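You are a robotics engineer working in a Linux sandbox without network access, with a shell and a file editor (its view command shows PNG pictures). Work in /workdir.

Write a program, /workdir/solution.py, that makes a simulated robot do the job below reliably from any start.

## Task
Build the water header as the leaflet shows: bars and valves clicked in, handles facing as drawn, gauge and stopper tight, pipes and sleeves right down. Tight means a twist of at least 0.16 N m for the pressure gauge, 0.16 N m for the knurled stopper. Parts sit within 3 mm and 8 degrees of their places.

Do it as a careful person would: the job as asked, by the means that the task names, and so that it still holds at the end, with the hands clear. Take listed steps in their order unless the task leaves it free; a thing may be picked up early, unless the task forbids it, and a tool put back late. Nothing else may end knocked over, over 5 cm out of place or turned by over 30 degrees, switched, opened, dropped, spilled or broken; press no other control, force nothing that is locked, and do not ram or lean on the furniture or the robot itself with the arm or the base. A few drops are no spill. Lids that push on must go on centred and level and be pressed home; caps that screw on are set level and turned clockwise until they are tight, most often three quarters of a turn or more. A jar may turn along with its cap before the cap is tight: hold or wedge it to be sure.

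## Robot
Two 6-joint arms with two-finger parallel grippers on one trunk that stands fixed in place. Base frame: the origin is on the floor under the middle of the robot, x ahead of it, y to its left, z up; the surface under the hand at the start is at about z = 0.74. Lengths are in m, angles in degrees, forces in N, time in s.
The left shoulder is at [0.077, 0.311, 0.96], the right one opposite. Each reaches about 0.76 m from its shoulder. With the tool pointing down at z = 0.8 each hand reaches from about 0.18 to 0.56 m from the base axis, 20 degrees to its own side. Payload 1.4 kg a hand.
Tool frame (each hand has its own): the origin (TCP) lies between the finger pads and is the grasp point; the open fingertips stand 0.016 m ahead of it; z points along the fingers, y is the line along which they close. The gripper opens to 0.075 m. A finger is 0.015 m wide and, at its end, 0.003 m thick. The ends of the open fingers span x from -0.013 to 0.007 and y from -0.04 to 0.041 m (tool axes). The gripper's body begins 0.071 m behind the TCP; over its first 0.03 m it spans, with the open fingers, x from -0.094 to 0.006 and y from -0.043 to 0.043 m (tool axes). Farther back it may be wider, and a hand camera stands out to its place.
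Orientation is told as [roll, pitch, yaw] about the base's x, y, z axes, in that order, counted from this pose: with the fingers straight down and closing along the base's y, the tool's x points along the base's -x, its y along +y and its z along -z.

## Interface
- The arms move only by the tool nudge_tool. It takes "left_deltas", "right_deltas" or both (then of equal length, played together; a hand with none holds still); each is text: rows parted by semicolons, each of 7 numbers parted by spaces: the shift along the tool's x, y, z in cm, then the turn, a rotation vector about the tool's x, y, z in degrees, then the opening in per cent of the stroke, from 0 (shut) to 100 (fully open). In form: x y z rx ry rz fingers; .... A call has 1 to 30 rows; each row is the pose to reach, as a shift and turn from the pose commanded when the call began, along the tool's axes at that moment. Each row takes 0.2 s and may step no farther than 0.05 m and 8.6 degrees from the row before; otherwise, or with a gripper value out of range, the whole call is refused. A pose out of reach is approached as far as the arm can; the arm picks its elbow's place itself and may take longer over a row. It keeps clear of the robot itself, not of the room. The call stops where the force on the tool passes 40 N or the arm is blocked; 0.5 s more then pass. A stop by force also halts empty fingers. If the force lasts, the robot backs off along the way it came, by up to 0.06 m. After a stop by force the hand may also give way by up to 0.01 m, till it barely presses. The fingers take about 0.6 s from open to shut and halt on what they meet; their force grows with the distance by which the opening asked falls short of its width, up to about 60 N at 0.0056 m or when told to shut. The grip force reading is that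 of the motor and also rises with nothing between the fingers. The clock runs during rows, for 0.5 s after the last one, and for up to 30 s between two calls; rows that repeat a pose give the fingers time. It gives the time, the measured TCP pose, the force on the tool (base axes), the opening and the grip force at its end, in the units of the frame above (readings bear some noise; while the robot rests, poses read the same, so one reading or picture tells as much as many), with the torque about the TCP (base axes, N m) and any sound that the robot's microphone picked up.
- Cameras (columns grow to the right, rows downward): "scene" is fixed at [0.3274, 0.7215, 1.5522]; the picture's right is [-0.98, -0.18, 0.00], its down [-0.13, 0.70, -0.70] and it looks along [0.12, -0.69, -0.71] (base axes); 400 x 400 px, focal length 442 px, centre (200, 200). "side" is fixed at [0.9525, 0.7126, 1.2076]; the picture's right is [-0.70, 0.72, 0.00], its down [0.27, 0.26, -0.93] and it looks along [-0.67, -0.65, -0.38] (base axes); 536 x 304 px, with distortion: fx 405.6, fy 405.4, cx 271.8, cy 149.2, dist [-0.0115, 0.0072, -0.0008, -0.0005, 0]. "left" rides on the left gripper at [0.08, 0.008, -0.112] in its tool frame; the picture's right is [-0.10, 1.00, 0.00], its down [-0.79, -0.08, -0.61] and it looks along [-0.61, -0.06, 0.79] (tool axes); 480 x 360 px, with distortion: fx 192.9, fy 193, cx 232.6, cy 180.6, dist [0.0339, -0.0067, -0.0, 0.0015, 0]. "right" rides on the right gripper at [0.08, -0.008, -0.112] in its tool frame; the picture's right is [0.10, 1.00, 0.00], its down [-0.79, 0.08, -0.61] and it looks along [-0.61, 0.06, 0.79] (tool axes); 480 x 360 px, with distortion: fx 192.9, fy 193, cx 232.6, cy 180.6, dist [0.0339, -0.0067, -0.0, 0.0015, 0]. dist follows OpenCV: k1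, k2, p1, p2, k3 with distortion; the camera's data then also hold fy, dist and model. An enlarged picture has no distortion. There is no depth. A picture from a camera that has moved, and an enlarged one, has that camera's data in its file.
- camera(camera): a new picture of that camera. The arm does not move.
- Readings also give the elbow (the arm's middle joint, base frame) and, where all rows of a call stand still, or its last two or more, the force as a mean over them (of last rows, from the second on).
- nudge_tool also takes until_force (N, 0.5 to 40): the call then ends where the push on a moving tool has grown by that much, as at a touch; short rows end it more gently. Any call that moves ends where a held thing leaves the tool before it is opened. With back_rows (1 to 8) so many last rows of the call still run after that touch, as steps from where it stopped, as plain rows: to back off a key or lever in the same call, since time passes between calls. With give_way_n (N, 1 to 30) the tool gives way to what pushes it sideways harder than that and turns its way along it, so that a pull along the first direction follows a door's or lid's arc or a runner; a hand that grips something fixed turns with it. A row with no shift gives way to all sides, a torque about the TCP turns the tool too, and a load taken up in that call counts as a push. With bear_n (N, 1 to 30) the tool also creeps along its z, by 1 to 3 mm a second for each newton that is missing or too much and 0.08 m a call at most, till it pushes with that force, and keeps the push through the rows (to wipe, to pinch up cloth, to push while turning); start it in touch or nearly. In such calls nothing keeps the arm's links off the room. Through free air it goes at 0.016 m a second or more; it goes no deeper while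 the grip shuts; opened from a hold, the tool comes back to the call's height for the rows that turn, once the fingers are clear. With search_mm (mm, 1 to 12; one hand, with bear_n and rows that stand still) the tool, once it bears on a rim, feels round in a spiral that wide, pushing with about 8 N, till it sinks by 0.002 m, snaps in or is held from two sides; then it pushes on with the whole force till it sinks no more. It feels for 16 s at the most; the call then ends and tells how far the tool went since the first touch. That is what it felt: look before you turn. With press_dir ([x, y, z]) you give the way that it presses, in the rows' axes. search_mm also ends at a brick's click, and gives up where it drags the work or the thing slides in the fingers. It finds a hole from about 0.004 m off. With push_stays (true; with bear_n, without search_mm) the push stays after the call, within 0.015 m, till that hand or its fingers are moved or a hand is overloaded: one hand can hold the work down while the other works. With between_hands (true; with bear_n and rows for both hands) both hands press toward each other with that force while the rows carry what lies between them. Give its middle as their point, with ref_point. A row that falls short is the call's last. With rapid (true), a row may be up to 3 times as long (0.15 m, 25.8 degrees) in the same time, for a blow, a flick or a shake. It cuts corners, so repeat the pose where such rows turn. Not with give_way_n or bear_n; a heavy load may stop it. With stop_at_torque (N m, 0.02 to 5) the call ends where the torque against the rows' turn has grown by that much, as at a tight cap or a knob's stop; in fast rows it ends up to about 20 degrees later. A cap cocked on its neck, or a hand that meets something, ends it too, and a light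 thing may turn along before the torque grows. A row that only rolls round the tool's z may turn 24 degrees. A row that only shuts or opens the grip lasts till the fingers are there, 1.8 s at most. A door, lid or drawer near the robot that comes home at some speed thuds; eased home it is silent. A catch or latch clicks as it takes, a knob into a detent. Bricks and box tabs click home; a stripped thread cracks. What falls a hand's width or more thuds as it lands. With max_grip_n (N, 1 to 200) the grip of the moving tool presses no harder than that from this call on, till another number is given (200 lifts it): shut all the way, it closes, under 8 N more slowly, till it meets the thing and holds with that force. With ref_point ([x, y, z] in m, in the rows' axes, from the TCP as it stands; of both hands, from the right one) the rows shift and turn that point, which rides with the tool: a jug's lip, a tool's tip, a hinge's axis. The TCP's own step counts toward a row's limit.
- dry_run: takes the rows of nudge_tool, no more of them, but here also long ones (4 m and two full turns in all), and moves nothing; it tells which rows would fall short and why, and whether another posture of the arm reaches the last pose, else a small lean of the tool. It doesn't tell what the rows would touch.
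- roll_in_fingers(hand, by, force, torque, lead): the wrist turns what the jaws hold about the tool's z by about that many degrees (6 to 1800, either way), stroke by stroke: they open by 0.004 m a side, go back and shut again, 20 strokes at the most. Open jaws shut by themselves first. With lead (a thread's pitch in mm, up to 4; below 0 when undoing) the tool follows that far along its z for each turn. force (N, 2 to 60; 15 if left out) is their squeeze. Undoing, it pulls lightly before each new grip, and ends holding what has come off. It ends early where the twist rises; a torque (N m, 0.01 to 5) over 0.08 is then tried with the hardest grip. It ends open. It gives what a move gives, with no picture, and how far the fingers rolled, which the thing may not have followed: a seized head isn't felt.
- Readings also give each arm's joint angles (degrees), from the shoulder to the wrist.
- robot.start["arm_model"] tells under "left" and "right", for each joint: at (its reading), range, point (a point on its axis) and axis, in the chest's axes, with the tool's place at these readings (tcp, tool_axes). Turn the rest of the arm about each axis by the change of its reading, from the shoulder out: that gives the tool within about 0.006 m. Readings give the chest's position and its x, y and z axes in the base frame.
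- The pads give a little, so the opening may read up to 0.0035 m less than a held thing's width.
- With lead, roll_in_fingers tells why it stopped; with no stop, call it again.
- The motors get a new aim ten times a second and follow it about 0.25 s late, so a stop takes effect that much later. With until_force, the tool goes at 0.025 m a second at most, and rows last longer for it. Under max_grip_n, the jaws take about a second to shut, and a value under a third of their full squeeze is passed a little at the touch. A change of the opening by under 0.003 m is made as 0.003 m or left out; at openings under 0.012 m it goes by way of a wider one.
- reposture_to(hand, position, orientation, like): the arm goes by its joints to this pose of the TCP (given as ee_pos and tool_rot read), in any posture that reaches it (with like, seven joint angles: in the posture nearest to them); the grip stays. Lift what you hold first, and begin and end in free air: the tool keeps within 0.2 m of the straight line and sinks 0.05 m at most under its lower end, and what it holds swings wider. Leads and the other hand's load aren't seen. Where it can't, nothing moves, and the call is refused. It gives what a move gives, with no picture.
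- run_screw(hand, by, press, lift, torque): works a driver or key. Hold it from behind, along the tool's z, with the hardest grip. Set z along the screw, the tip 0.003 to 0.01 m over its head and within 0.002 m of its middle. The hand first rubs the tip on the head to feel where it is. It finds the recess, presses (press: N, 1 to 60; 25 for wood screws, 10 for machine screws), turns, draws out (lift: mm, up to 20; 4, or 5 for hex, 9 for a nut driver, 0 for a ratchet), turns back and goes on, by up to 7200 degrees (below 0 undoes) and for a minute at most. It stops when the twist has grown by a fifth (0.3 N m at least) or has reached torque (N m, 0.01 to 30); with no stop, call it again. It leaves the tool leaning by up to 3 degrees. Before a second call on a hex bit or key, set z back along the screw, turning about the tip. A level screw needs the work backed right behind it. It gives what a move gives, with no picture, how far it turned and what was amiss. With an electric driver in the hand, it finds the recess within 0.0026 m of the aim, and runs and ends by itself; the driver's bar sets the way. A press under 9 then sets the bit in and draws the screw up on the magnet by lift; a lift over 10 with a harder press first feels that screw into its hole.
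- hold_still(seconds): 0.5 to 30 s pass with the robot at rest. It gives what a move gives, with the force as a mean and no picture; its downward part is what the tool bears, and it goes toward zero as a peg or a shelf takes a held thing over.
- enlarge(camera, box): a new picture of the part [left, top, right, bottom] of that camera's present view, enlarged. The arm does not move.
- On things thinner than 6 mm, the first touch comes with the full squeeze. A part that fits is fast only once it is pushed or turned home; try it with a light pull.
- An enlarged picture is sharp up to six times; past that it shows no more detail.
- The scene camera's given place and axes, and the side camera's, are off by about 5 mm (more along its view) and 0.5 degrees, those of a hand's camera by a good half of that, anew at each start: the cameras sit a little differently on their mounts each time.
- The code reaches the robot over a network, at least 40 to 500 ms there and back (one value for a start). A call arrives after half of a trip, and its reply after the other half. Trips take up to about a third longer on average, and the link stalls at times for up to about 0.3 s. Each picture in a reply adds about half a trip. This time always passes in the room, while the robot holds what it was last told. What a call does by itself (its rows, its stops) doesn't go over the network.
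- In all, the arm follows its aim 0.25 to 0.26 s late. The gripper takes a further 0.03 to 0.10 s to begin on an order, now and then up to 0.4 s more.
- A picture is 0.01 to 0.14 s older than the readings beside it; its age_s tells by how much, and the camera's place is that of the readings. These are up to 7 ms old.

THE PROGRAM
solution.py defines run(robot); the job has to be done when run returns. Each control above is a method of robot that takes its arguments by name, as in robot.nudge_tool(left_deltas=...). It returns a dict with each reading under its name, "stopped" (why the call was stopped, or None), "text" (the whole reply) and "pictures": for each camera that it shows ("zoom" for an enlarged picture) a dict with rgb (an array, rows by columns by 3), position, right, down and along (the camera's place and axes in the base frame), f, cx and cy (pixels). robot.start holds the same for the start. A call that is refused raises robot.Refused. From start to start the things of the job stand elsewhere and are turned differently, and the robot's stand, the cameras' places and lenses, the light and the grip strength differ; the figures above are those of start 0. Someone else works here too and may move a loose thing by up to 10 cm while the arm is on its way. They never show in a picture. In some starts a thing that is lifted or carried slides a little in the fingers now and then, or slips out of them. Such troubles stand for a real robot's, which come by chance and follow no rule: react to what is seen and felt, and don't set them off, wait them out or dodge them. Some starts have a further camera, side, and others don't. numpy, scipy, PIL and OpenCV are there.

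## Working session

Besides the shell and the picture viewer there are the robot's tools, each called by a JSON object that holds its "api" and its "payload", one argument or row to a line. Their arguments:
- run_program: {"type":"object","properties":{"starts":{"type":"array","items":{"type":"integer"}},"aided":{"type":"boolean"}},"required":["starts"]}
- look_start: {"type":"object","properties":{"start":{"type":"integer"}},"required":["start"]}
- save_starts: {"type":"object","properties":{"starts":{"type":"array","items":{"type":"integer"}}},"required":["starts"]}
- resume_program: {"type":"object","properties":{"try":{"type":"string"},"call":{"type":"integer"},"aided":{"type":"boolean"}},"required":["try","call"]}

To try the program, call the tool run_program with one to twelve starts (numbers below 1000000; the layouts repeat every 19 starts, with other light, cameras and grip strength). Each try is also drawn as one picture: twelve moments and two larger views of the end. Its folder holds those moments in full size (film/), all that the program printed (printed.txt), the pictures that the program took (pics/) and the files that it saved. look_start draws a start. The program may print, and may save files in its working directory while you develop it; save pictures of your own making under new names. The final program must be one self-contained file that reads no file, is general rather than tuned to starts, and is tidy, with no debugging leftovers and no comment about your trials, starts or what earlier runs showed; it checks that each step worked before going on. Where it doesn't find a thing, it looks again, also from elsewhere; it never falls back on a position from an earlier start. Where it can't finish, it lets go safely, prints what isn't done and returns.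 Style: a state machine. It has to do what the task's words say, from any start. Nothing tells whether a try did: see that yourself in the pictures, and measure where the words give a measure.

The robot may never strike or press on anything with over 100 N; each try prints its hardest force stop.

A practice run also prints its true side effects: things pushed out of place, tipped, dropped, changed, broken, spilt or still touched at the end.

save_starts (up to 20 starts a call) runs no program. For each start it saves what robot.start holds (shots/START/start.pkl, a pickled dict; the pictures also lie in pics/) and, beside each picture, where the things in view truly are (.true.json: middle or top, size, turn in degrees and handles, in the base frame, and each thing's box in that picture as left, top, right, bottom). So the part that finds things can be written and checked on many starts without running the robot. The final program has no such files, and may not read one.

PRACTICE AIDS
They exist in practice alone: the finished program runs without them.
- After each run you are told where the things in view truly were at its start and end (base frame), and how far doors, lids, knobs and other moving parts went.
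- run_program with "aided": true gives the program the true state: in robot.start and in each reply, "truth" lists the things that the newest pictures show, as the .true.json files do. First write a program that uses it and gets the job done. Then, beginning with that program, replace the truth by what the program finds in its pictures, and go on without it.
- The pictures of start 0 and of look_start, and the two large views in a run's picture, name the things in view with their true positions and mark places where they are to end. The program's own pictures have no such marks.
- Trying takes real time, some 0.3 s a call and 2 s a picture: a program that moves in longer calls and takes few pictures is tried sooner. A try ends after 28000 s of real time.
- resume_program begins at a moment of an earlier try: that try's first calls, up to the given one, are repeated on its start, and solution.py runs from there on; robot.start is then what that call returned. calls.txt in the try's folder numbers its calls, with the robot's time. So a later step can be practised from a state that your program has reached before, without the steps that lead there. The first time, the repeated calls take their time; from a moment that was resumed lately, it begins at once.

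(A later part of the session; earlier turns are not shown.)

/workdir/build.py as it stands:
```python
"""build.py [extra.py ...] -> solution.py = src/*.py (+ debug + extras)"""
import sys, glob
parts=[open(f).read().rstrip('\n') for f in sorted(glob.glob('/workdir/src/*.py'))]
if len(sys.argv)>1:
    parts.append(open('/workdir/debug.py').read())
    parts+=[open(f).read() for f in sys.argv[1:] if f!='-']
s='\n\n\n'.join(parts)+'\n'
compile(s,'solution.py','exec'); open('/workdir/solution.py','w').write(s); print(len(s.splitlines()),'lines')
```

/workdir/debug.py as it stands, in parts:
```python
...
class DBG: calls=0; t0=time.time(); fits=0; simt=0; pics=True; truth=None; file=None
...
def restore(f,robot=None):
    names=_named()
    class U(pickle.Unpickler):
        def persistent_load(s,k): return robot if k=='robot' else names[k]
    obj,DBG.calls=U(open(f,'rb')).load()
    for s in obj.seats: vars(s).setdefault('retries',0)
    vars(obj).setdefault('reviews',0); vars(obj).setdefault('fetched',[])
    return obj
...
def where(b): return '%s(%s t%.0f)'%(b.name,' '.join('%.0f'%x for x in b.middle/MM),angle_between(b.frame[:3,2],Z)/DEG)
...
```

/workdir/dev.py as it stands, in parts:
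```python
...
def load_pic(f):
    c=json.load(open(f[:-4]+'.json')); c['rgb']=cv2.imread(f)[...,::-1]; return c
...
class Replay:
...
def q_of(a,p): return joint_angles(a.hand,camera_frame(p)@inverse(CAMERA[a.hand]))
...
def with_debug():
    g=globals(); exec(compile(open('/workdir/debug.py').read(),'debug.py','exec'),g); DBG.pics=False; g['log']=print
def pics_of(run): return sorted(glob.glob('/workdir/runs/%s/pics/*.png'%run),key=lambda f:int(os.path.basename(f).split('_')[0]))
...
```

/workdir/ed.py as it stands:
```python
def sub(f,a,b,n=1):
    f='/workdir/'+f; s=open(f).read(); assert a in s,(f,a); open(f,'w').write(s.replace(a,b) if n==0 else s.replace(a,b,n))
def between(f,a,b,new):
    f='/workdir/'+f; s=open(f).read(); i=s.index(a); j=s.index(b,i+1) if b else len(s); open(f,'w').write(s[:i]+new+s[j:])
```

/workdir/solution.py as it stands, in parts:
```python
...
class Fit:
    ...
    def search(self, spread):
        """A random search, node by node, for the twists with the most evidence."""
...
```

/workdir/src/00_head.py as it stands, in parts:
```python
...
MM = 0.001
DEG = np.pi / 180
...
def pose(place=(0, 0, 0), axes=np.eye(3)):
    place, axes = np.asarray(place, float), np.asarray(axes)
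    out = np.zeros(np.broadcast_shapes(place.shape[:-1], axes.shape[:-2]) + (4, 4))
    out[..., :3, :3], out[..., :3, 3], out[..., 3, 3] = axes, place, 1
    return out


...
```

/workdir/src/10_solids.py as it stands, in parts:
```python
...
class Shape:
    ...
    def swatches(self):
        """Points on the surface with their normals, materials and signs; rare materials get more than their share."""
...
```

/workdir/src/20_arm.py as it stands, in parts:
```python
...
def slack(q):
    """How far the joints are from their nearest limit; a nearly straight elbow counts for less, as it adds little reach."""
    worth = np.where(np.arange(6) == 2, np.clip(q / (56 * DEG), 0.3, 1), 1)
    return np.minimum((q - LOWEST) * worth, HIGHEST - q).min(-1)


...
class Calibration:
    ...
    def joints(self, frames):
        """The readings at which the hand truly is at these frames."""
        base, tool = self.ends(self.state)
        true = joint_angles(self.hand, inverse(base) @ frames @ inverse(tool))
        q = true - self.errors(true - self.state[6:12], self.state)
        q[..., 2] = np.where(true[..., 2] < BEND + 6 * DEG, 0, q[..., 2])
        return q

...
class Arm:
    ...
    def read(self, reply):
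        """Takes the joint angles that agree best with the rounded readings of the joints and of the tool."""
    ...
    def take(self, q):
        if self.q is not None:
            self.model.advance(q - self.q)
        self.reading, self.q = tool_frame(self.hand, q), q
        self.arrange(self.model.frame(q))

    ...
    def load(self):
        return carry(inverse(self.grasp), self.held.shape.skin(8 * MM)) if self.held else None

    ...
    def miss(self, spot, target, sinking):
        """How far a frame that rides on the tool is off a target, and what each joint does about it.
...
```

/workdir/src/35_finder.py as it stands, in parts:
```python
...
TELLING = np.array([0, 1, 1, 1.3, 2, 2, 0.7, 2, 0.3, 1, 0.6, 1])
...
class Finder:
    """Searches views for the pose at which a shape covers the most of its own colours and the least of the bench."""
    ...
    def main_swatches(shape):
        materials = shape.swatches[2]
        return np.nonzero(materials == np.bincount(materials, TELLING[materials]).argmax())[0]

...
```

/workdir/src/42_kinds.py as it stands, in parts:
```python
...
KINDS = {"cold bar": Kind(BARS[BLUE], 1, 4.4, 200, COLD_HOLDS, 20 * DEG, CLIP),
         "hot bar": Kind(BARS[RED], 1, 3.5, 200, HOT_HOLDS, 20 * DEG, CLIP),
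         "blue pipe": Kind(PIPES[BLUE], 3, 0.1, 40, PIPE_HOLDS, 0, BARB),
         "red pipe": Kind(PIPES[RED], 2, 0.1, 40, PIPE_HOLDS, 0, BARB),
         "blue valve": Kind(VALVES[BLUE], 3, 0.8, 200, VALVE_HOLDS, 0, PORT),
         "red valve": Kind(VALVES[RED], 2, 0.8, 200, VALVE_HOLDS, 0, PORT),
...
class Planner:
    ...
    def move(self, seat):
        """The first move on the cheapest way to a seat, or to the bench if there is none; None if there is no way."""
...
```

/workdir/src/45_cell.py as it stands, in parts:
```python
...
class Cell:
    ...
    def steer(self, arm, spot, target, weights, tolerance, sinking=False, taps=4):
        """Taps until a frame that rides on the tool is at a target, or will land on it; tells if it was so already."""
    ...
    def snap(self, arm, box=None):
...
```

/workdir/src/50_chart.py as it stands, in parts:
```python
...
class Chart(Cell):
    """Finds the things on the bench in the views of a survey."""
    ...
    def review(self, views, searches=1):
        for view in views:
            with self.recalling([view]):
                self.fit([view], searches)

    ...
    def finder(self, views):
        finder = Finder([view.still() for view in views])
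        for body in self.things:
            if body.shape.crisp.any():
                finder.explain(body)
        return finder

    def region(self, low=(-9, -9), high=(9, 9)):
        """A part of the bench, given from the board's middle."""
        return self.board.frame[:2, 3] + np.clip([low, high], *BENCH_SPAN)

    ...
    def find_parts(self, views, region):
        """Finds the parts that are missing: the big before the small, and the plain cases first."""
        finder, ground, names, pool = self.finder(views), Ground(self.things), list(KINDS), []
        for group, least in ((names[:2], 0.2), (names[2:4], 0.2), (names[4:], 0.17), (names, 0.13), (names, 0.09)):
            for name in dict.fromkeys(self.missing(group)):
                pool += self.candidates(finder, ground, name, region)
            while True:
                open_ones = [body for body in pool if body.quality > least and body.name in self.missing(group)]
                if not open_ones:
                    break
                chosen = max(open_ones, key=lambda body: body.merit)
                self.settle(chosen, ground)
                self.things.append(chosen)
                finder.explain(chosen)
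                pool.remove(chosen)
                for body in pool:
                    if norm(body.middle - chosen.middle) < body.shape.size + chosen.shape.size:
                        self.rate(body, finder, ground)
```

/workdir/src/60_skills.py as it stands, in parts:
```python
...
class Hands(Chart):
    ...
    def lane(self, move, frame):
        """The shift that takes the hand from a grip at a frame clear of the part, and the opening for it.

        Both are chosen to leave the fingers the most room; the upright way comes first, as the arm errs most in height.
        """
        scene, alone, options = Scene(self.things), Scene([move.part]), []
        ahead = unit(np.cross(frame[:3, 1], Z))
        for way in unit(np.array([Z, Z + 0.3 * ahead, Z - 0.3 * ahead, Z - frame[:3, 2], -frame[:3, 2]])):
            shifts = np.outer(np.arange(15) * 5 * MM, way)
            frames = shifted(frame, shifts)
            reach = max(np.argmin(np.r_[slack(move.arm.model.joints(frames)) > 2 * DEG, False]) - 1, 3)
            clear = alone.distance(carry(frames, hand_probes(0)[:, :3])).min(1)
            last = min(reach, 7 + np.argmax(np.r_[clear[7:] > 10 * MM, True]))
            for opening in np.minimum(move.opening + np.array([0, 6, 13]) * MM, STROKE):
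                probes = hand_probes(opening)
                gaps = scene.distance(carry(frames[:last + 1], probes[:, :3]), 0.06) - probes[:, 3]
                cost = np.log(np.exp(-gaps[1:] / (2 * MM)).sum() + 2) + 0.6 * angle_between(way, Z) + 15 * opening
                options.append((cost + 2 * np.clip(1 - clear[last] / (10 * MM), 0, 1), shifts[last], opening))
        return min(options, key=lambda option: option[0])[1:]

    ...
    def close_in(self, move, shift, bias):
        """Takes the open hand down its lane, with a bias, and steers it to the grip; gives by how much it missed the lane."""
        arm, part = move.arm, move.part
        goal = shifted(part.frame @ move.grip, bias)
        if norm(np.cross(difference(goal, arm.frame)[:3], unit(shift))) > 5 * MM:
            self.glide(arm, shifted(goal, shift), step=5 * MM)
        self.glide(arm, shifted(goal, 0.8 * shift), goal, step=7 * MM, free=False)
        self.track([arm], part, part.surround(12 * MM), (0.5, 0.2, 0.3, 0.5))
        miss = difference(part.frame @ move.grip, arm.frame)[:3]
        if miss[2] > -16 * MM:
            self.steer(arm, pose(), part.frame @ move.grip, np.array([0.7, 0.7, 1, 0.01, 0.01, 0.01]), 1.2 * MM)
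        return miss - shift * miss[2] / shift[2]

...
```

```bash
cd /workdir; cat src/35_finder.py; sed -n 1,50p src/15_shapes.py
```

```text
# ---------------------------------------------------------------- finding things

TELLING = np.array([0, 1, 1, 1.3, 2, 2, 0.7, 2, 0.3, 1, 0.6, 1])


def within(points, region):
    return ((points[..., :2] > region[0]) & (points[..., :2] < region[1])).all(-1)


class Finder:
    """Searches views for the pose at which a shape covers the most of its own colours and the least of the bench."""

    def __init__(self, views):
        self.views = views
        ground = LIKENESS[:, [BENCH, WOOD]].max(1, keepdims=True)
        table = np.clip(1.3 * LIKENESS - 0.7 * ground - 0.3, -1, 1)
        table[:, ANY] = -0.7 * ground[:, 0]
        table = np.clip(100 * table, -100, 100).astype(np.int8)
        self.votes = []
        for view in views:
            votes = table[view.likeness(cv2.GaussianBlur(view.rgb, (0, 0), 0.6))].astype(np.int16)
            wooden = (votes[..., ANY] < -50) * ~view.hidden * np.float32(1)
            red, blue, bright = np.moveaxis(colour_features(view.rgb) - view.tint.astype(np.float32), -1, 0)
            around = cv2.blur(bright * wooden, (35, 35)) / (cv2.blur(wooden, (35, 35)) + 1e-3)
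            votes[..., WOOD] = np.clip(600 * (bright - around), -100, 100) * wooden
            votes[..., PAPER] = np.clip(500 * (blue - red - 0.22), -100, 100)
            votes = cv2.GaussianBlur(votes, (0, 0), 0.7).astype(np.int8)
            votes[view.hidden] = votes[[0, -1]] = votes[:, [0, -1]] = 0
            self.votes.append(votes)

    def explain(self, body):
        """A known body takes the votes of the pixels that it accounts for."""
        solids = [points for points, kind in zip(body.corners(), body.shape.material) if kind not in (WOOD, SHADE)]
        for view, votes in zip(self.views, self.votes):
            margin = int(1.5 + 1.5 * MM * view.f / norm(body.middle - view.eye))
            votes[view.mask(solids, margin) & (votes[..., ANY] > -55)] = 0

    def score(self, frames, swatches):
        """For each frame, the weighted votes for some swatches, and the weight of all that vote at all."""
        points, normals, materials, signs = swatches
        total, weight = np.zeros((2, len(frames)))
        middle, size = carry(frames, points.mean(0)), np.ptp(points, axis=0).max()
        world = carry(frames, points).astype(np.float32)
        for view, votes in zip(self.views, self.votes):
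            pixels, depth = view.project(middle)
            some = np.nonzero(view.holds(pixels, -0.5 * size * view.f / depth[:, None]) & (depth > 0.03))[0]
            local = (world[some] - view.eye.astype(np.float32)) @ view.frame[:3, :3].astype(np.float32)
            scale = np.float32(view.f) / np.maximum(local[..., 2], 1e-3)
            column, row = (np.clip(local[..., i] * scale + np.float32(view.centre[i] + 0.5), 0, view.size[i] - 1)
                           .astype(np.int32) for i in (0, 1))
            facing = np.einsum("ni,nij->nj", unit(view.eye - middle[some]), frames[some, :3, :3]) @ normals.T > 0.1
            cast = votes[row, column, np.where(facing, materials, ANY)] * signs
            share = np.minimum(view.f / depth[some] / 600, 1.3) ** 2 / 100
            total[some] += share * cast.mean(-1)
            weight[some] += share * abs(cast).mean(-1)
        return total, weight

    def cover(self, body, others):
        """The votes of the pixels in which a body would show among others, and the number of those pixels."""
        scene, total, area = Scene(others + [body]), 0.0, 1.0
        for view, votes in zip(self.views, self.votes):
            if view.sight(body) > 100:
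                pixels = np.clip(view.project(carry(body.frame, body.shape.hull))[0], 0, view.size - 1).astype(int)
                low, high = pixels.min(0), pixels.max(0) + 1
                stride = 1 + int(np.sqrt((high - low).prod() / 900))
                pixels = np.mgrid[low[0]:high[0]:stride, low[1]:high[1]:stride].reshape(2, -1).T
                _, solid, material, _ = scene.cast(view.eye, view.rays(pixels))
                weights = TELLING[material] * stride ** 2 * (solid >= len(scene.solids) - len(body.shape.solids))
                total += weights @ votes[pixels[:, 1], pixels[:, 0], material] / 100
                area += weights @ view.shows(pixels)
        return total, area

    def places(self, shape, region):
        """Clusters of points over the bench that most views show in a shape's main colour, the plainest first."""
        material, points = shape.swatches[2][self.main_swatches(shape)[0]], [np.zeros((0, 3))]
        for view, votes in zip(self.views, self.votes):
            pixels = np.argwhere(votes[..., material] > 40)[:, ::-1]
            if len(pixels):
                rays = view.rays(RNG.choice(pixels, 5000) + RNG.uniform(-0.5, 0.5, (5000, 2)))
                heights = BENCH_Z + RNG.uniform(0.002, 0.04 + min(2 * shape.size, 0.05), len(rays))
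                points.append(view.eye + rays * ((heights - view.eye[2]) / np.minimum(rays[:, 2], -0.01))[:, None])
        points = np.vstack(points)
        points = points[within(points, region)]
        total, weight = self.score(pose(points), (0 * Z[None], Z[None], np.array([material]), 1))
        order = np.argsort(-total / (weight + 0.7))
        points, merits = points[order], (total / (weight + 0.7))[order]
        while len(points) and merits[0] > 0.15:
            near = norm((points - points[0])[:, :2]) < 0.012 + 0.5 * shape.size
            yield points[near & (merits > 0.6 * merits[0])]
            points, merits = points[~near], merits[~near]

    @staticmethod
    def main_swatches(shape):
        materials = shape.swatches[2]
        return np.nonzero(materials == np.bincount(materials, TELLING[materials]).argmax())[0]

    def scatter(self, shape, ground, seeds):
        """Random frames in which a shape rests on the ground and has a swatch of its main colour over a seed."""
        count = int(20000 * shape.size)
        own = shape.swatches[0][RNG.choice(self.main_swatches(shape), count)]
        axes = turn(np.outer(RNG.uniform(-np.pi, np.pi, count), Z)) @ RNG.choice(shape.postures, count)
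        return ground.rested(shape, pose(RNG.choice(seeds, count) - (axes @ own[..., None])[..., 0], axes))

    @staticmethod
    def grid(region):
        """Level frames all over a region of the bench that are turned no more than a little."""
        steps = [np.arange(low, high, 14 * MM) for low, high in region.T] + [[BENCH_Z], np.arange(-27, 28, 6) * DEG]
        rows = np.stack(np.meshgrid(*steps), -1).reshape(-1, 4)
        return pose(rows[:, :3], turn(np.outer(rows[:, 3], Z)))

    def climb(self, shape, ground, frames, schedule):
        """Improves frames by random steps, and thins them out on the way; the best come first."""
        def merit(tries):
            total = self.score(tries, shape.swatches)[0]
            return total if shape.flat else total - abs(total) * ground.fault(shape, tries)

        half = (shape.high - shape.low) / 2
        spread = np.r_[0.004 + 0.12 * half, np.clip(0.007 / np.sqrt(half @ half - half ** 2), 0, 0.25)]
        spread[2:5] *= not shape.flat
        merits = merit(frames)
        for keep, size in schedule:
            frames = self.distinct(shape, frames[np.argsort(-merits)], keep)
            twists = RNG.normal(size=(len(frames), 30, 6)) * spread * size * RNG.uniform(0.3, 1.6, (30, 1))
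            twists *= RNG.random(twists.shape) < 0.6
            twists[:, 0] = 0
            tries = frames[:, None] @ twist_about(twists, shape.middle)
            merits = merit(tries.reshape(-1, 4, 4)).reshape(len(frames), -1)
            frames, merits = tries[np.arange(len(frames)), merits.argmax(1)], merits.max(1)
        return frames[np.argsort(-merits)]

    def hunt_flat(self, shape, region):
        """Likely frames of a flat shape in a region, the best first."""
        frames = self.climb(shape, None, self.grid(region), ((70, 0.6), (30, 0.5), (14, 0.3), (9, 0.2), (7, 0.1)))
        return frames[within(carry(frames, shape.middle), region)]

    def hunt(self, shape, ground, seeds):
        """Likely frames of a part that has its main colour at some seeds."""
        frames = self.climb(shape, ground, self.scatter(shape, ground, seeds), ((16, 1), (10, 1), (6, 0.7), (4, 0.5)))
        frames = np.concatenate([frames, self.variants(shape, ground, frames[0])])
        frames = self.climb(shape, ground, frames, ((16, 0.8), (12, 0.6), (8, 0.5), (5, 0.3), (4, 0.15)))
        frames = self.distinct(shape, frames, 3)
        if shape.round:
            upright = ground.rested(shape, pose(carry(frames[:1], shape.middle)))
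            frames = self.distinct(shape, np.concatenate([upright, frames]), 4)
        return frames

    @staticmethod
    def variants(shape, ground, frame):
        """Other ways in which a shape might lie at the place of a frame."""
        longest = np.argmax(shape.high - shape.low)
        spins = frame[:3, :3] @ turn(np.outer(np.arange(4) * np.pi / 2, np.eye(3)[longest]))
        axes = [spins, turn(np.pi * Z) @ spins]
        if longest != 1:
            axes.append(turn(np.outer(np.arange(8) * np.pi / 4, Z)))
        axes = np.concatenate(axes)
        frames = pose(carry(frame, shape.centroid) - axes @ shape.centroid, axes)
        return np.concatenate([frames, ground.rested(shape, frames)])

    @staticmethod
    def distinct(shape, frames, count):
        """The first frames that differ clearly from those before them."""
        marks = carry(frames, shape.middle)
        axes = frames[:, :3, 2:3] if shape.round else frames[:, :3, :3]
        left, chosen = np.arange(len(frames)), []
        while len(left) and len(chosen) < count:
            chosen.append(left[0])
            agree = (axes[left] * axes[left[0]]).sum(1)
            alike = (abs(agree) if shape.reversible else agree).min(1) > 0.85
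            left = left[(norm(marks[left] - marks[left[0]]) > 0.004 + 0.3 * min(shape.size, 0.06)) | ~alike]
        return frames[chosen]


class Ground:
    """Maps of the heights on which a thing may rest: the least and the most that they can be."""

    CELL = 2 * MM

    def __init__(self, bodies):
        self.level, self.high = np.full((2, 600, 900), BENCH_Z, np.float32)
        for body in bodies:
            if body.shape.material[0] == WOOD:
                for corners, material in zip(body.corners(), body.shape.material):
                    outline, top = cv2.convexHull(self.cells(corners)[:, ::-1].copy()), corners[:, 2].max()
                    if material == SHADE:
                        cv2.fillConvexPoly(self.level, outline, top - HOLE_DEPTH)
                    else:
                        for heights in (self.high, self.level)[:1 + (material == WOOD)]:
                            cv2.fillConvexPoly(heights, outline, top)
        self.low, self.high = cv2.erode(self.level, np.ones((5, 5))), cv2.dilate(self.high, np.ones((3, 3)))

    def cells(self, points):
        return np.clip((points[..., :2] + [0, 0.9]) / self.CELL + 0.5, 0, [599, 899]).astype(np.int32)

    def gaps(self, shape, frames, *maps):
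        """How far a shape is above each of some maps, at each frame."""
        points = carry(frames, np.vstack([shape.swatches[0][::2], shape.hull]))
        rows, columns = np.moveaxis(self.cells(points), -1, 0)
        return [(points[..., 2] - heights[rows, columns]).min(-1) for heights in maps]

    def fault(self, shape, frames):
        """How much a shape floats or is sunk; 1 is too much to be believed."""
        low, high = self.gaps(shape, frames, self.low, self.high)
        return (np.maximum(high - MM, 0) + np.maximum(-low - MM, 0)) / (16 * MM)

    def rested(self, shape, frames):
        """The same frames, raised or lowered until a shape touches the ground."""
        return shifted(frames, np.multiply.outer(-self.gaps(shape, frames, self.low)[0], Z))
# ---------------------------------------------------------------- the things of the job (mm)

BAR_HALF = {BLUE: 110, RED: 85}
BAR_ROW = {BLUE: -40.5, RED: 51.3}
BAR_SEAT = {BLUE: 22, RED: 42}
HOLE_DEPTH = 12 * MM


def board_shape():
    solids = [box(WOOD, (-95, 94.6), (-149.9, 149.9), (0, 11.4))]
    solids += [rod(STEEL, 3.7, (11.4, 13.6), at=(x, y, 0), crisp=0.5) for x in (-83, 83) for y in (-138, 138)]
    for colour, half in BAR_HALF.items():
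        x, seat = BAR_ROW[colour], BAR_SEAT[colour]
        for side, wall in ((1, 4), (-1, 18.2)):
            ys = (side * (half - 17), side * (half + 5))
            solids.append(box(colour, (x - 18.9, x + 18.9), ys, (11.4, seat - 0.5)))
            solids += [box(colour, (x + s * 15.3, x + s * 18.8), ys, (seat - 0.5, seat + 18.5)) for s in (-1, 1)]
            solids.append(box(colour, (x - 15.3, x + 15.3), (side * (half + 1), ys[1]), (seat - 0.5, seat + wall)))
    return Shape(solids)


def port_places(colour):
    return np.arange(BAR_HALF[colour] - 25, 50 - BAR_HALF[colour], -50)


def bar_shape(colour):
    half = BAR_HALF[colour]
    return Shape([box(BRASS, (-13.2, 13.2), (0.7 - half, half - 0.7), (-13.1, 13.3)),
                  rod(BRASS, 9.1, (half, half + 10), Y), rod(colour, 11.4, (half + 10, half + 25), Y),
                  box(colour, (-14.3, 14.3), (-25, 25), (-8, 8), 0.5),
                  nut(STEEL, 22.1, (14.3, 28), 30 - half), nut(SHADE, 11.7, (28, 28.1), 30 - half)]
                 + [rod(BRASS, 12.05, (14.3, 27.8), at=(0, y, 0), bore=8.1) for y in port_places(colour)])


def valve_shape(colour):
    return Shape([rod(COPPER, 7.88, (0, 13.1)), nut(BRASS, 21.6, (13.1, 19.3)),
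                  rod(BRASS, 12, (19.3, 42.8), crisp=0.6), rod(BRASS, 11.45, (42.8, 47.2)),
                  rod(BRASS, 5.6, (47.2, 65)), rod(BRASS, 4.5, (65, 67.2), crisp=0.5),
                  rod(STEEL, 4, (-18.8, -10), X, (0, 0, 31.7), crisp=0.5),
                  box(colour, (-23, -18.8), (-13.6, 13.6), (26.9, 36.5))])


BOARD = board_shape()
BARS = {colour: bar_shape(colour) for colour in (RED, BLUE)}
VALVES = {colour: valve_shape(colour) for colour in (RED, BLUE)}
PIPES = {colour: Shape([rod(colour, 7.9, (0, 79.7), bore=5.9)]) for colour in (RED, BLUE)}
SLEEVE = Shape([rod(COPPER, 9.55, (0, 15.7), bore=8.7)])
STOPPER = Shape([rod(BRASS, 6.4, (0.4, 10.2)), rod(BRASS, 9.8, (10.2, 15.1)), rod(BRASS, 14.6, (15.1, 29.5))])
GAUGE = Shape([rod(BRASS, 6.4, (-0.8, 10.1)), rod(BRASS, 8.7, (10.1, 21), crisp=0.3), rod(DARK, 23.55, (21, 41.7)),
               rod(PALE, 21.4, (41.7, 41.9))])
```

```bash
cd /workdir; cat > tmp/a.py <<'E'
exec(open('/workdir/dev.py').read()); with_debug()
for n in ('gauge','stopper','sleeve','red valve','hot bar'):
    s=KINDS[n].shape; m=s.swatches[2]; print(n,np.bincount(m,TELLING[m]).round(0),m[Finder.main_swatches(s)[0]])
f=open('runs/050_start73/trace.pkl','rb')
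while True:
    try: r=pickle.load(f)
    except EOFError: break
    if 1857<=r['n']<=1897: print(r['n'],r['who'],len(r['aims']),'aim',r['aims'][-1]/DEG,'q',r['q1']/DEG,'F',r['F'],r['stop'] and 'STOP')
E
python tmp/a.py; ./M 2 1 runs/050_start73/fit/0441_0.jpg runs/050_start73/fit/0442_0.jpg runs/050_start73/fit/1865_0.jpg runs/050_start73/fit/1896_0.jpg 2>&1 | tail -1; ls runs/050_start73/fit | awk -F_ '$1>=1857 && $1<=1897'
```

```text
gauge [ 0.  0. 35.  0.  0.  0. 47. 60.] 7
stopper [  0.   0. 131.] 2
sleeve [  0.   0.   0. 170.] 3
red valve [ 0.  0. 67. 39. 50.  0.  0.  0.  3.] 2
hot bar [ 0.  0. 75.  0. 60.  0.  0.  0.  6.  0.  4.] 2
1858 follow 27 aim [ 9.37 76.12 31.88 20.65  3.42  0.2 ] q [ 9.48 75.07 32.32 21.83  4.22  0.92] F [-11.5  -2.4   0.6] None
1863 follow 3 aim [ 9.87 80.01 24.31 25.55  5.2   1.88] q [ 9.73 77.92 27.37 23.56  4.42  1.32] F [-13.5  -2.2   0.2] None
1864 follow 9 aim [ 9.73 83.63 30.83 15.54  4.41  0.34] q [ 9.65 82.25 30.49 16.75  4.29  1.07] F [4.  0.8 3.6] None
1866 tap 2 aim [ 9.67 82.26 30.37 15.97  3.99  1.  ] q [ 9.56 81.51 31.4  15.    3.7   1.09] F [-7.9 -1.1  1.2] None
1867 tap 2 aim [ 9.58 81.77 30.98 15.25  3.88  1.02] q [ 9.58 81.73 29.99 16.66  3.8   1.1 ] F [1.4 0.4 0.2] None
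1868 tap 2 aim [ 9.6  82.23 29.86 16.39  3.96  1.03] q [ 9.65 81.98 29.67 15.78  4.02  1.12] F [-8.1 -0.6  1.1] None
1869 tap 2 aim [ 9.68 82.35 29.85 16.68  3.98  0.88] q [ 9.64 83.33 28.59 17.49  3.98  1.02] F [7.7 0.7 1.4] None
1870 follow 6 aim [ 9.66 78.13 24.6  25.96  3.93  0.95] q [ 9.66 77.12 28.72 23.52  4.04  1.03] F [-21.4  -4.   -1.6] None
1874 follow 4 aim [10.03 81.96 22.   29.46  5.14  1.82] q [ 9.66 80.58 29.27 28.06  4.04  1.3 ] F [-1.1 -0.1 -0.1] STOP
1876 follow 6 aim [10.07 84.89 19.27 31.01  5.28  1.29] q [ 9.69 79.82 28.23 25.73  4.09  1.51] F [-3.6 -0.8  2.1] STOP
1881 follow 5 aim [ 9.7  81.38 20.95 35.04  4.04  1.42] q [ 9.64 79.58 30.47 28.67  4.03  1.7 ] F [10.7  1.2  0.4] STOP
1886 follow 12 aim [ 9.69 83.76 19.15 28.6   2.6   2.74] q [ 9.62 80.63 29.81 26.18  3.71  1.82] F [4.6 0.4 0.8] STOP
1888 follow 8 aim [ 9.68 84.17 20.54 26.74  2.51  2.77] q [ 9.68 79.89 30.09 21.5   3.53  1.9 ] F [-2.9 -0.3  2.1] STOP
1893 tap 4 aim [ 9.54 81.56 30.27 20.22  3.53  2.74] q [ 9.59 80.36 31.88 19.39  3.62  2.79] F [-13.7  -1.9   1.1] None
1894 tap 4 aim [ 9.42 80.9  32.05 18.12  3.57  3.73] q [ 9.47 80.77 31.81 18.13  3.62  3.61] F [4.  0.4 1.7] None
1895 tap 4 aim [ 9.3  81.01 31.99 16.87  3.57  4.24] q [ 9.37 80.47 31.9  16.91  3.71  4.32] F [-8.5 -0.7  1.5] None
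1896 tap 2 aim [ 9.39 81.4  32.07 15.65  4.07  4.25] q [ 9.46 80.67 33.   15.63  4.28  4.29] F [-10.8  -2.    1.6] None
1897 follow 6 aim [ 9.48 76.02 28.68 24.21  4.23  4.22] q [ 9.46 78.08 30.77 22.47  4.29  4.28] F [-0.4  1.1 -3.6] None
AttributeError: 'NoneType' object has no attribute 'shape'
1861_0.jpg
1862_0.jpg
1865_0.jpg
1873_0.jpg
1879_0.jpg
1884_0.jpg
1891_0.jpg
```

```bash
cd /workdir; cat > tmp/e.py <<'E'
from ed import *
sub('src/35_finder.py','''        self.views = views
        ground =''','''        self.views, self.colour_rank = views, 0
        ground =''')
sub('src/35_finder.py','''    @staticmethod
    def main_swatches(shape):
        materials = shape.swatches[2]
        return np.nonzero(materials == np.bincount(materials, TELLING[materials]).argmax())[0]
''','''    def main_swatches(self, shape):
        """The swatches of the colour by which a shape is sought: its most telling one, or the next in rank."""
        materials = shape.swatches[2]
        weights = np.bincount(materials, TELLING[materials])
        colours = np.argsort(-weights)[:(weights > 20).sum()]
        return np.nonzero(materials == colours[self.colour_rank % len(colours)])[0]
''')
sub('src/50_chart.py','''        for group, least in ((names[:2], 0.2), (names[2:4], 0.2), (names[4:], 0.17), (names, 0.13), (names, 0.09)):
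''','''        rounds = ((names[:2], 0.2, 0), (names[2:4], 0.2, 0), (names[4:], 0.17, 0), (names, 0.13, 1), (names, 0.09, 0))
        for group, least, finder.colour_rank in rounds:
''')
sub('src/60_skills.py','''            reach = max(np.argmin(np.r_[slack(move.arm.model.joints(frames)) > 2 * DEG, False]) - 1, 3)
''','''            free = slack(move.arm.model.joints(frames))
            reach = max(np.argmin(np.r_[free > 2 * DEG, False]) - 1, 3)
''')
sub('src/60_skills.py','''                options.append((cost + 2 * np.clip(1 - clear[last] / (10 * MM), 0, 1), shifts[last], opening))
''','''                cost += 2 * np.clip(1 - clear[last] / (10 * MM), 0, 1) + 4 * np.clip(1 - free[last] / (9 * DEG), 0, 1)
                options.append((cost, shifts[last], opening))
''')
sub('src/60_skills.py','''        if miss[2] > -16 * MM:
            self.steer(arm, pose(), part.frame @ move.grip, np.array([0.7, 0.7, 1, 0.01, 0.01, 0.01]), 1.2 * MM)
''','''        for tolerance in (1.2 * MM, 3.2 * MM) if miss[2] > -16 * MM else ():
            self.steer(arm, pose(), part.frame @ move.grip, np.array([0.7, 0.7, 1, 0.01, 0.01, 0.01]), tolerance)
''')
E
PYTHONPATH=. python tmp/e.py; ls runs/050_start73/pics | wc -l;  ls runs/050_start73/pics | sed -n '1,6p'; grep -n -E "camera|enlarge" runs/050_start73/calls.txt | awk -F: '$1>=440 && $1<=495' | cut -c1-120| head -30; ls runs/050_start73/ck | awk -F_ '$1>=438 && $1<=600'
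```

```text
1700
000_left.json
000_left.png
000_right.json
000_right.png
000_scene.json
000_scene.png
441:441 838.8 s camera
442:442 839.6 s enlarge
447:447 853.0 s camera
449:449 855.9 s camera
451:451 859.4 s camera
453:453 862.4 s camera
455:455 867.1 s camera
457:457 869.1 s camera
459:459 874.4 s camera
461:461 878.1 s camera
463:463 880.2 s camera
465:465 883.7 s camera
467:467 885.7 s camera
469:469 888.8 s camera
474:474 899.8 s camera
476:476 901.7 s camera
478:478 904.5 s camera
480:480 908.0 s camera
482:482 910.1 s camera
484:484 913.2 s camera
486:486 916.6 s camera
488:488 920.5 s camera
490:490 922.5 s camera
492:492 926.4 s camera
0438_CHOOSE.pkl
0442_RECOVER.pkl
0442_SURVEY.pkl
0493_CHOOSE.pkl
0493_SURVEY.pkl
0543_CHOOSE.pkl
0543_SURVEY.pkl
0597_CHOOSE.pkl
0597_SURVEY.pkl
```

```bash
cd /workdir; ls runs/050_start73/pics | grep png | awk -F_ '$1>=270 && $1<=300' | tr '\n' ' '; cat > tmp/a.py <<'E'
exec(open('/workdir/dev.py').read()); with_debug()
R='050_start73'
calls=[int(l.split()[0]) for l in open('runs/%s/calls.txt'%R) if l.split()[-1] in('camera','enlarge')]
pics=[f for f in pics_of(R) if not os.path.basename(f).startswith('000')]
print(len(calls),len(pics))
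byc=dict(zip(calls,pics))
for a,b in ((442,493),(493,543),(543,597),(597,645),(645,697)):
    j=restore('runs/%s/ck/%04d_CHOOSE.pkl'%(R,b)); park=[x.q for x in j.arms]; V=[]
    for c in calls:
        if a<c<=b:
            f=byc[c]; p=load_pic(f); p['rgb']=np.ascontiguousarray(p['rgb'][...])
            arm=j.arms['right' in os.path.basename(f)]
            j.robot=Replay({}); j.robot.pic=p; arm.take(q_of(arm,p)); V.append(j.snap(arm))
            for x,q in zip(j.arms,park): x.take(q)
    j.review(V,2); t=time.time()
    n=len(j.things); Chart.find_parts.__closure__[1].cell_contents(j,V,j.region()) if False else None
    log0=log; log=lambda *a:None
    j.find_parts(V,j.region()); log=log0
    print(b,len(V),[where(x)+'%.2f'%x.quality for x in j.things[n:]],'%.0fs'%(time.time()-t))
E
python tmp/a.py 2>&1 | grep -v refit
```

```text
273_left.png 274_zoom.png 280_left.png 281_zoom.png 284_left.png 286_left.png 287_zoom.png 289_zoom.png 294_zoom.png 296_left.png 297_zoom.png 300_right.png 846 846
493 22 ['gauge(743 -206 762 t178)0.37'] 5s
543 22 ['gauge(744 -205 762 t179)0.34'] 5s
597 24 ['gauge(744 -206 762 t178)0.35'] 5s
645 21 ['gauge(744 -205 762 t179)0.33'] 5s
697 23 ['gauge(744 -206 762 t178)0.36'] 5s
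```

```bash
cd /workdir; cat exp/r1.py; cat T; cat exp/t_chart.py | head -40; time ./T exp/t_chart.py $(seq 0 18) 2>&1 | tail -45 | cut -c1-200
```

```text
DBG.stop=lambda j: j.state is State.FASTEN and j.seat.stage==2
#!/bin/bash
# T script args... : runs the script on two cores, splitting the args
export OMP_NUM_THREADS=1 OPENBLAS_NUM_THREADS=1 OPENCV_FOR_THREADS_NUM=1
s=$1; shift; A=(); B=(); i=0
for x in ${@:-$(seq 0 18)}; do if ((i%2)); then B+=($x); else A+=($x); fi; i=$((i+1)); done
(python $s ${A[@]} 2>&1 > /workdir/tmp/o1.txt) & (python $s ${B[@]} 2>&1 > /workdir/tmp/o2.txt); wait
cat /workdir/tmp/o1.txt /workdir/tmp/o2.txt | sort -s -n -k1,1
exec(open('/workdir/dev.py').read())
def compare(c,n):
    from scipy.optimize import linear_sum_assignment
    pairs=[]
    for shape in {shape_of(t['name']) for t in TRUTH[n]}:
        T=[t for t in TRUTH[n] if shape_of(t['name']) is shape]; B=[b for b in c.things if b.shape is shape]
        if not B: continue
        D=np.minimum(norm(np.array([t['centre'] for t in T])[:,None]-np.array([b.middle for b in B])),.06)
        pairs+=[(T[i],B[j]) for i,j in zip(*linear_sum_assignment(D))]
    A=np.array([t['centre'] for t,b in pairs]); P=np.array([b.middle for t,b in pairs]); w=norm(A-P)<.04
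    for it in range(4):
        a=(A[:,0]+1j*A[:,1]); p=P[:,0]+1j*P[:,1]; r=((a-a[w].mean())*np.conj(p-p[w].mean()))[w].sum(); r/=abs(r); e=(p-p[w].mean())*r+a[w].mean()-a; w=abs(e)<max(.003,2*np.median(abs(e)))
    bad=[]
    for (t,b),x,dz in zip(pairs,e,(P-A)[:,2]):
        tilt=angle_between(b.frame[:3,2],Z)/DEG
        if b.shape.reversible: tilt=min(tilt,180-tilt)
        tt=min(t['tilt'],180-t['tilt']) if b.shape.reversible else t['tilt']
        if abs(x)>.003 or abs(dz)>.003 or abs(tilt-tt)>(14 if b.shape is SLEEVE else 6): bad.append('%s e%.0f dz%.0f tilt %.0f/%.0f q%.2f'%(b.name,abs(x)*1e3,dz*1e3,tilt,t['tilt'],b.quality))
    c.to_true=lambda q:((q[0]+1j*q[1])-p[w].mean())*r+a[w].mean()
    return ' '.join('%s%.0f'%(b.name.split()[-1][:2],100*b.quality) for b in c.things[7:])+'\n%d      MISSING %s '%(n,c.missing())+'; '.join(bad)
def chart(n):
    c,V=replay(n,Chart); S=V['survey']; T=[time.time()]
    c.find_board([S[0],S[9]])
    c.review([S[i+9*k] for i in (0,1,8,6,3,2,7) for k in (0,1)],2); T.append(time.time())
    c.find_furniture(S); T.append(time.time())
    c.review(S,2); T.append(time.time())
    c.find_parts(S,c.region()); T.append(time.time())
    print(n,round(T[-1]-T[0]),compare(c,n),flush=True)
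    pickle.dump([(b.name,b.frame) for b in c.things],open('/workdir/data/scene%d.pkl'%n,'wb'))
    return c,S
if __name__=='__main__':
    for n in map(int,sys.argv[1:]): chart(n)
0 26 ba44 ba43 pi62 pi56 pi54 pi51 pi47 ga51 st58 va38 va41 va37 va33 va38 sl31 sl32 sl30 sl27 sl23
0      MISSING [] 
1 28 ba39 ba34 pi62 pi58 pi41 pi40 pi37 ga53 va47 va38 va32 va30 va30 sl33 sl33 sl30 st26 sl17 sl19
1      MISSING [] sleeve e3 dz2 tilt 24/90 q0.19
2 25 ba42 ba36 pi67 pi50 pi52 pi51 pi48 ga56 va48 va37 st59 va40 va43 va34 sl47 sl43 sl43 sl42 sl39
2      MISSING [] 
3 25 ba42 ba41 pi62 pi60 pi52 pi44 pi45 va49 ga53 va47 va43 va40 va36 st36 sl32 sl25 sl28 sl27 sl25
3      MISSING [] 
4 24 ba47 ba41 pi65 pi65 pi47 pi50 pi44 ga48 st57 va40 va32 va31 va29 va27 sl36 sl32 sl33 sl29 sl29
4      MISSING [] 
5 29 ba50 ba49 pi69 pi64 pi60 pi56 pi48 ga46 va49 va40 va39 va36 va35 sl38 st38 sl33 sl31 sl36 sl28
5      MISSING [] 
6 26 ba51 ba51 pi69 pi66 pi55 pi57 pi59 ga55 va49 va39 va43 va35 va41 st47 sl39 sl38 sl35 sl34 sl31
6      MISSING [] 
7 29 ba39 ba35 pi64 pi58 pi46 pi44 pi39 ga48 va48 va35 va37 va37 sl40 sl36 sl35 st34 sl30 va23 sl29
7      MISSING [] 
8 34 ba31 ba27 pi55 pi52 pi33 pi31 pi25 ga40 va34 va35 st46 va34 va32 va22 sl32 sl34 sl26 sl27 sl26
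8      MISSING [] 
9 26 ba39 ba39 pi57 pi56 pi40 pi39 pi33 ga51 st55 va34 va31 va29 va24 va24 sl32 sl27 sl30 sl24 sl24
9      MISSING [] sleeve e1 dz2 tilt 88/0 q0.24
10 20 ba42 ba46 pi68 pi59 pi49 pi52 pi50 ga55 st54 va41 va39 va33 va34 sl34 sl33 sl33 sl32 va28 sl30
10      MISSING [] sleeve e4 dz3 tilt 24/0 q0.30
11 25 ba46 ba43 pi69 pi64 pi55 pi54 pi35 ga52 va42 st57 va39 va36 va35 va30 sl40 sl27 sl24 sl20 sl19
11      MISSING [] 
12 25 ba45 ba42 pi60 pi58 pi47 pi44 pi41 ga35 va42 va31 va32 va32 sl43 st40 va26 sl34 sl36 sl35 sl32
12      MISSING [] 
13 24 ba43 ba39 pi70 pi69 pi58 pi54 pi60 ga57 va51 va42 va38 va40 va33 st43 sl36 sl35 sl35 sl34 sl25
13      MISSING [] 
14 25 ba51 ba51 pi66 pi64 pi53 pi52 pi50 ga57 st70 va51 va52 va49 va42 va40 sl35 sl33 sl34 sl28
14      MISSING ['sleeve'] 
15 27 ba43 ba42 pi65 pi58 pi47 pi40 pi41 ga31 st55 va37 va32 va34 va35 va30 sl35 sl34 sl24 sl22 sl22
15      MISSING [] 
16 34 ba39 ba34 pi60 pi60 pi47 pi32 pi26 va31 va31 va29 st34 sl33 va22 va22 sl24 sl25 sl28 sl20 ga17
16      MISSING [] 
17 22 ba41 ba38 pi66 pi63 pi50 pi51 pi47 ga51 st65 va46 va39 va43 va36 va32 sl34 sl30 sl29 sl29 sl24
17      MISSING [] 
18 24 ba30 ba33 pi56 pi52 pi33 pi28 pi28 ga39 va50 va41 va35 va36 va33 sl31 sl34 sl33 sl34 st32 sl25
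18      MISSING [] 
real	4m32.086s
user	8m23.767s
sys	0m3.951s
```

```bash
cd /workdir; cat > exp/r3.py <<'E'
DBG.resume='/workdir/runs/050_start73/ck/0442_SURVEY.pkl'
DBG.stop=lambda j: j.setbacks>=6 or all(s.done for s in j.seats if s.stage==2)
E
python build.py exp/r3.py; sed -n 440,444p runs/050_start73/calls.txt
```

```text
3170 lines
440 838.4 s nudge_tool
441 838.8 s camera
442 839.6 s enlarge
443 846.2 s nudge_tool
444 847.4 s reposture_to
```

{"api": "resume_program", "payload": {
  "try": "050_start73",
  "call": 442,
  "aided": true
}}

```text
start 73: the program ran to its end; ended at 1320 s after 231 calls; force stops 0; side effects: none; picture: runs/051_start73/film.png
truly, at the start (base frame, m): blue pipe stub middle [0.458, 0.509, 0.796], turned -67.0 degrees; copper sleeve middle [0.453, -0.357, 0.75], turned -13.0 degrees; blue pipe stub middle [0.477, 0.462, 0.796], turned -67.0 degrees; copper sleeve middle [0.425, -0.27, 0.764], turned -90.0 degrees; blue pipe stub middle [0.497, 0.416, 0.796], turned -67.0 degrees; copper sleeve middle [0.425, -0.22, 0.764], turned -90.0 degrees; red pipe stub middle [0.516, 0.37, 0.796], turned -67.0 degrees; copper sleeve middle [0.425, -0.17, 0.764], turned -90.0 degrees; red pipe stub middle [0.535, 0.324, 0.796], turned -67.0 degrees; copper sleeve middle [0.448, -0.096, 0.764], turned 161.0 degrees; cold water bar middle [0.286, 0.356, 0.761], turned -80.0 degrees; blue handled valve middle [0.494, -0.12, 0.778], turned -90.0 degrees; blue handled valve middle [0.494, -0.17, 0.778], turned -90.0 degrees; blue handled valve middle [0.494, -0.22, 0.778], turned -90.0 degrees; hot water bar middle [0.41, 0.483, 0.77], turned 126.0 degrees; red handled valve middle [0.494, -0.27, 0.778], turned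 -90.0 degrees
truly, at the end (base frame, m): blue pipe stub middle [0.458, 0.509, 0.796], turned -67.0 degrees; copper sleeve middle [0.453, -0.357, 0.75], turned -13.0 degrees; blue pipe stub middle [0.477, 0.463, 0.796], turned -67.0 degrees; copper sleeve middle [0.425, -0.27, 0.764], turned -90.0 degrees; blue pipe stub middle [0.497, 0.416, 0.796], turned -67.0 degrees; copper sleeve middle [0.425, -0.22, 0.764], turned -90.0 degrees; red pipe stub middle [0.516, 0.37, 0.796], turned -67.0 degrees; copper sleeve middle [0.425, -0.17, 0.764], turned -90.0 degrees; red pipe stub middle [0.535, 0.324, 0.796], turned -67.0 degrees; copper sleeve middle [0.448, -0.096, 0.764], turned 161.0 degrees; cold water bar middle [0.46, 0.098, 0.783], turned -90.0 degrees; blue handled valve middle [0.494, -0.12, 0.778], turned -90.0 degrees; blue handled valve middle [0.494, -0.17, 0.778], turned -90.0 degrees; blue handled valve middle [0.494, -0.22, 0.778], turned -90.0 degrees; hot water bar middle [0.552, 0.098, 0.803], turned -90.0 degrees; red handled valve middle [0.494, -0.27, 0.778], turned -90.0 degrees
```

```bash
cd /workdir; ./P 051_start73 490 680 170 | grep -v "hold_still\|watch sup\|parts " | head -70
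```

```text
497 INSPECT gauge(743 -206 761 t180) q 0.38
513 PICK gauge(743 -205 763 t178) right cost 17.3 w47 at [735.9 -206.5 762.3] az 7 tilt 46 -> at [257. -260.9 771.2] az -90 tilt 45 bench risk 4.8
519 track gauge sup 0.47 seen 191 [0.3 -0.5 -0.2] mm [1.8 -1.7 0. ] deg
522 track gauge sup 0.56 seen 185 [1. 0.8 -0.8] mm [-0.3 -0.1 -0.1] deg
523 close_in True [-1. 0. 0.3] mm [0.5 -0.4 0.3] deg
523 approach off [-1. 0. 0.3] mm [0.5 -0.4 0.3] deg part moved [6.2 -0.4 -0.9] mm [1.8 -0.7 -0.1] deg
524 clasp width 46.8 want 47.1
527 SLID gauge [0.3 -0.3 -1. ] mm [0. 8.2 0. ] deg
527 track gauge sup 0.75 seen 170 in hand [0.4 -0.3 -1.2] mm [0. 8.2 0. ] deg
531 track gauge sup 0.78 seen 170 in hand [0.2 -0.1 -1.1] mm [0.1 8.1 -0.1] deg
538 track gauge sup 0.69 seen 193 [-0. -0. 0.] mm [-0.3 -0. 0.1] deg
538 PICK gauge(260 -259 764 t90) right cost 1.9 w47 at [260.2 -270.9 768.7] az 91 tilt 40 -> at [459.1 -2.9 825.8] az 60 tilt 50 seat risk 0.7
545 track gauge sup 0.74 seen 159 [-0.2 -0.1 0.5] mm [1.3 0. 0. ] deg
549 track gauge sup 0.69 seen 229 [0.1 -0.3 -0. ] mm [-0.2 0. -0. ] deg
549 close_in True [0.6 0.6 -0.9] mm [0. -0.3 0.1] deg
549 approach off [0.6 0.6 -0.9] mm [0. -0.3 0.1] deg part moved [0.3 -1.7 0.5] mm [0.9 0. -0.1] deg
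550 clasp width 46.4 want 47.1
553 track gauge sup 0.77 seen 126 in hand [-0.3 -0. -0.8] mm [0. -1.3 -0. ] deg
559 track gauge sup 0.67 seen 117 in hand [-0. 0. -0.6] mm [-0.3 -0.5 0.4] deg
576 swing 2.4 F [-4.4 -2.7 3.2]
578 FASTEN
585 stroke 36 deg grip 0 twist 0.03
593 stroke 132 deg grip 8 twist 0.11
598 stroke 132 deg grip 8 twist 0.08
603 stroke 132 deg grip 8 twist 0.10
608 stroke 132 deg grip 8 twist 0.09
614 stroke 132 deg grip 8 twist 0.02
619 stroke 132 deg grip 8 twist 0.06
624 stroke 132 deg grip 8 twist 0.07
629 stroke 132 deg grip 8 twist 0.11
635 stroke 132 deg grip 8 twist 0.17
642 stroke 36 deg grip 11 twist 0.19
648 stroke 36 deg grip 14 twist 0.23
654 stroke 36 deg grip 18 twist 0.26
662 stroke 36 deg grip 21 twist 0.38
668 stroke 36 deg grip 21 twist 0.39
673 examine True gauge sup 0.70 seen 249 xy -0.6 -0.1 depth 9.6 rot -0.9 0.6 0.0 filled True over [0. 0.]
673 END done 4 of 19
```

```bash
cd /workdir; mkdir -p bak/051; cp src/*.py bak/051/; cat build.py; python build.py; cat > tmp/unused.py <<'E'
import ast,re,collections
s=open('/workdir/solution.py').read(); t=ast.parse(s)
words=collections.Counter(re.findall(r'[A-Za-z_]\w*',s))
defs=set()
for n in ast.walk(t):
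    if isinstance(n,(ast.FunctionDef,ast.ClassDef)): defs.add(n.name)
    elif isinstance(n,ast.Name) and isinstance(n.ctx,ast.Store): defs.add(n.id)
    elif isinstance(n,ast.Attribute) and isinstance(n.ctx,ast.Store): defs.add(n.attr)
    elif isinstance(n,ast.alias): defs.add((n.asname or n.name))
    elif isinstance(n,ast.arg): defs.add(n.arg)
print('once:',[d for d in sorted(defs) if words[d]<2 and not d.startswith('on_')])
loads={n.attr for n in ast.walk(t) if isinstance(n,ast.Attribute) and isinstance(n.ctx,ast.Load)}
print('attr stored never loaded:',sorted({n.attr for n in ast.walk(t) if isinstance(n,ast.Attribute) and isinstance(n.ctx,ast.Store)}-loads))
for f in ast.walk(t):
    if isinstance(f,ast.FunctionDef):
        st={n.id for n in ast.walk(f) if isinstance(n,ast.Name) and isinstance(n.ctx,ast.Store)}|{a.arg for a in f.args.args}
        ld={n.id for n in ast.walk(f) if isinstance(n,ast.Name) and isinstance(n.ctx,ast.Load)}
        u=st-ld-{'_','self'}
        if u: print('unused in',f.name,u)
print('longest line',max(map(len,s.splitlines())),'lines',len(s.splitlines()))
print([l for l in s.splitlines() if re.search(r'open\(|print\(|pickle|truth|import os',l)])
E
python tmp/unused.py; grep -n "#" solution.py | grep -v -- "# ----" | cut -c1-160
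```

```text
"""build.py [extra.py ...] -> solution.py = src/*.py (+ debug + extras)"""
import sys, glob
parts=[open(f).read().rstrip('\n') for f in sorted(glob.glob('/workdir/src/*.py'))]
if len(sys.argv)>1:
    parts.append(open('/workdir/debug.py').read())
    parts+=[open(f).read() for f in sys.argv[1:] if f!='-']
s='\n\n\n'.join(parts)+'\n'
compile(s,'solution.py','exec'); open('/workdir/solution.py','w').write(s); print(len(s.splitlines()),'lines')
3027 lines
once: []
attr stored never loaded: ['force', 'offset']
unused in sight {'depth'}
longest line 130 lines 3027
['            print("setback:", setback)', '        print("not done: " + ", ".join(undone) if undone else "the header is built")']
813:# A material's colours lie along a line of (redness, blueness), told against the bench's own colour.
814:# Then come the line's width, the range of brightness and the softness of that range's ends.
2750:# Poses of the left hand (x, y, z, azimuth, tilt) from which its camera sees all of its side; the right hand mirrors them.
```

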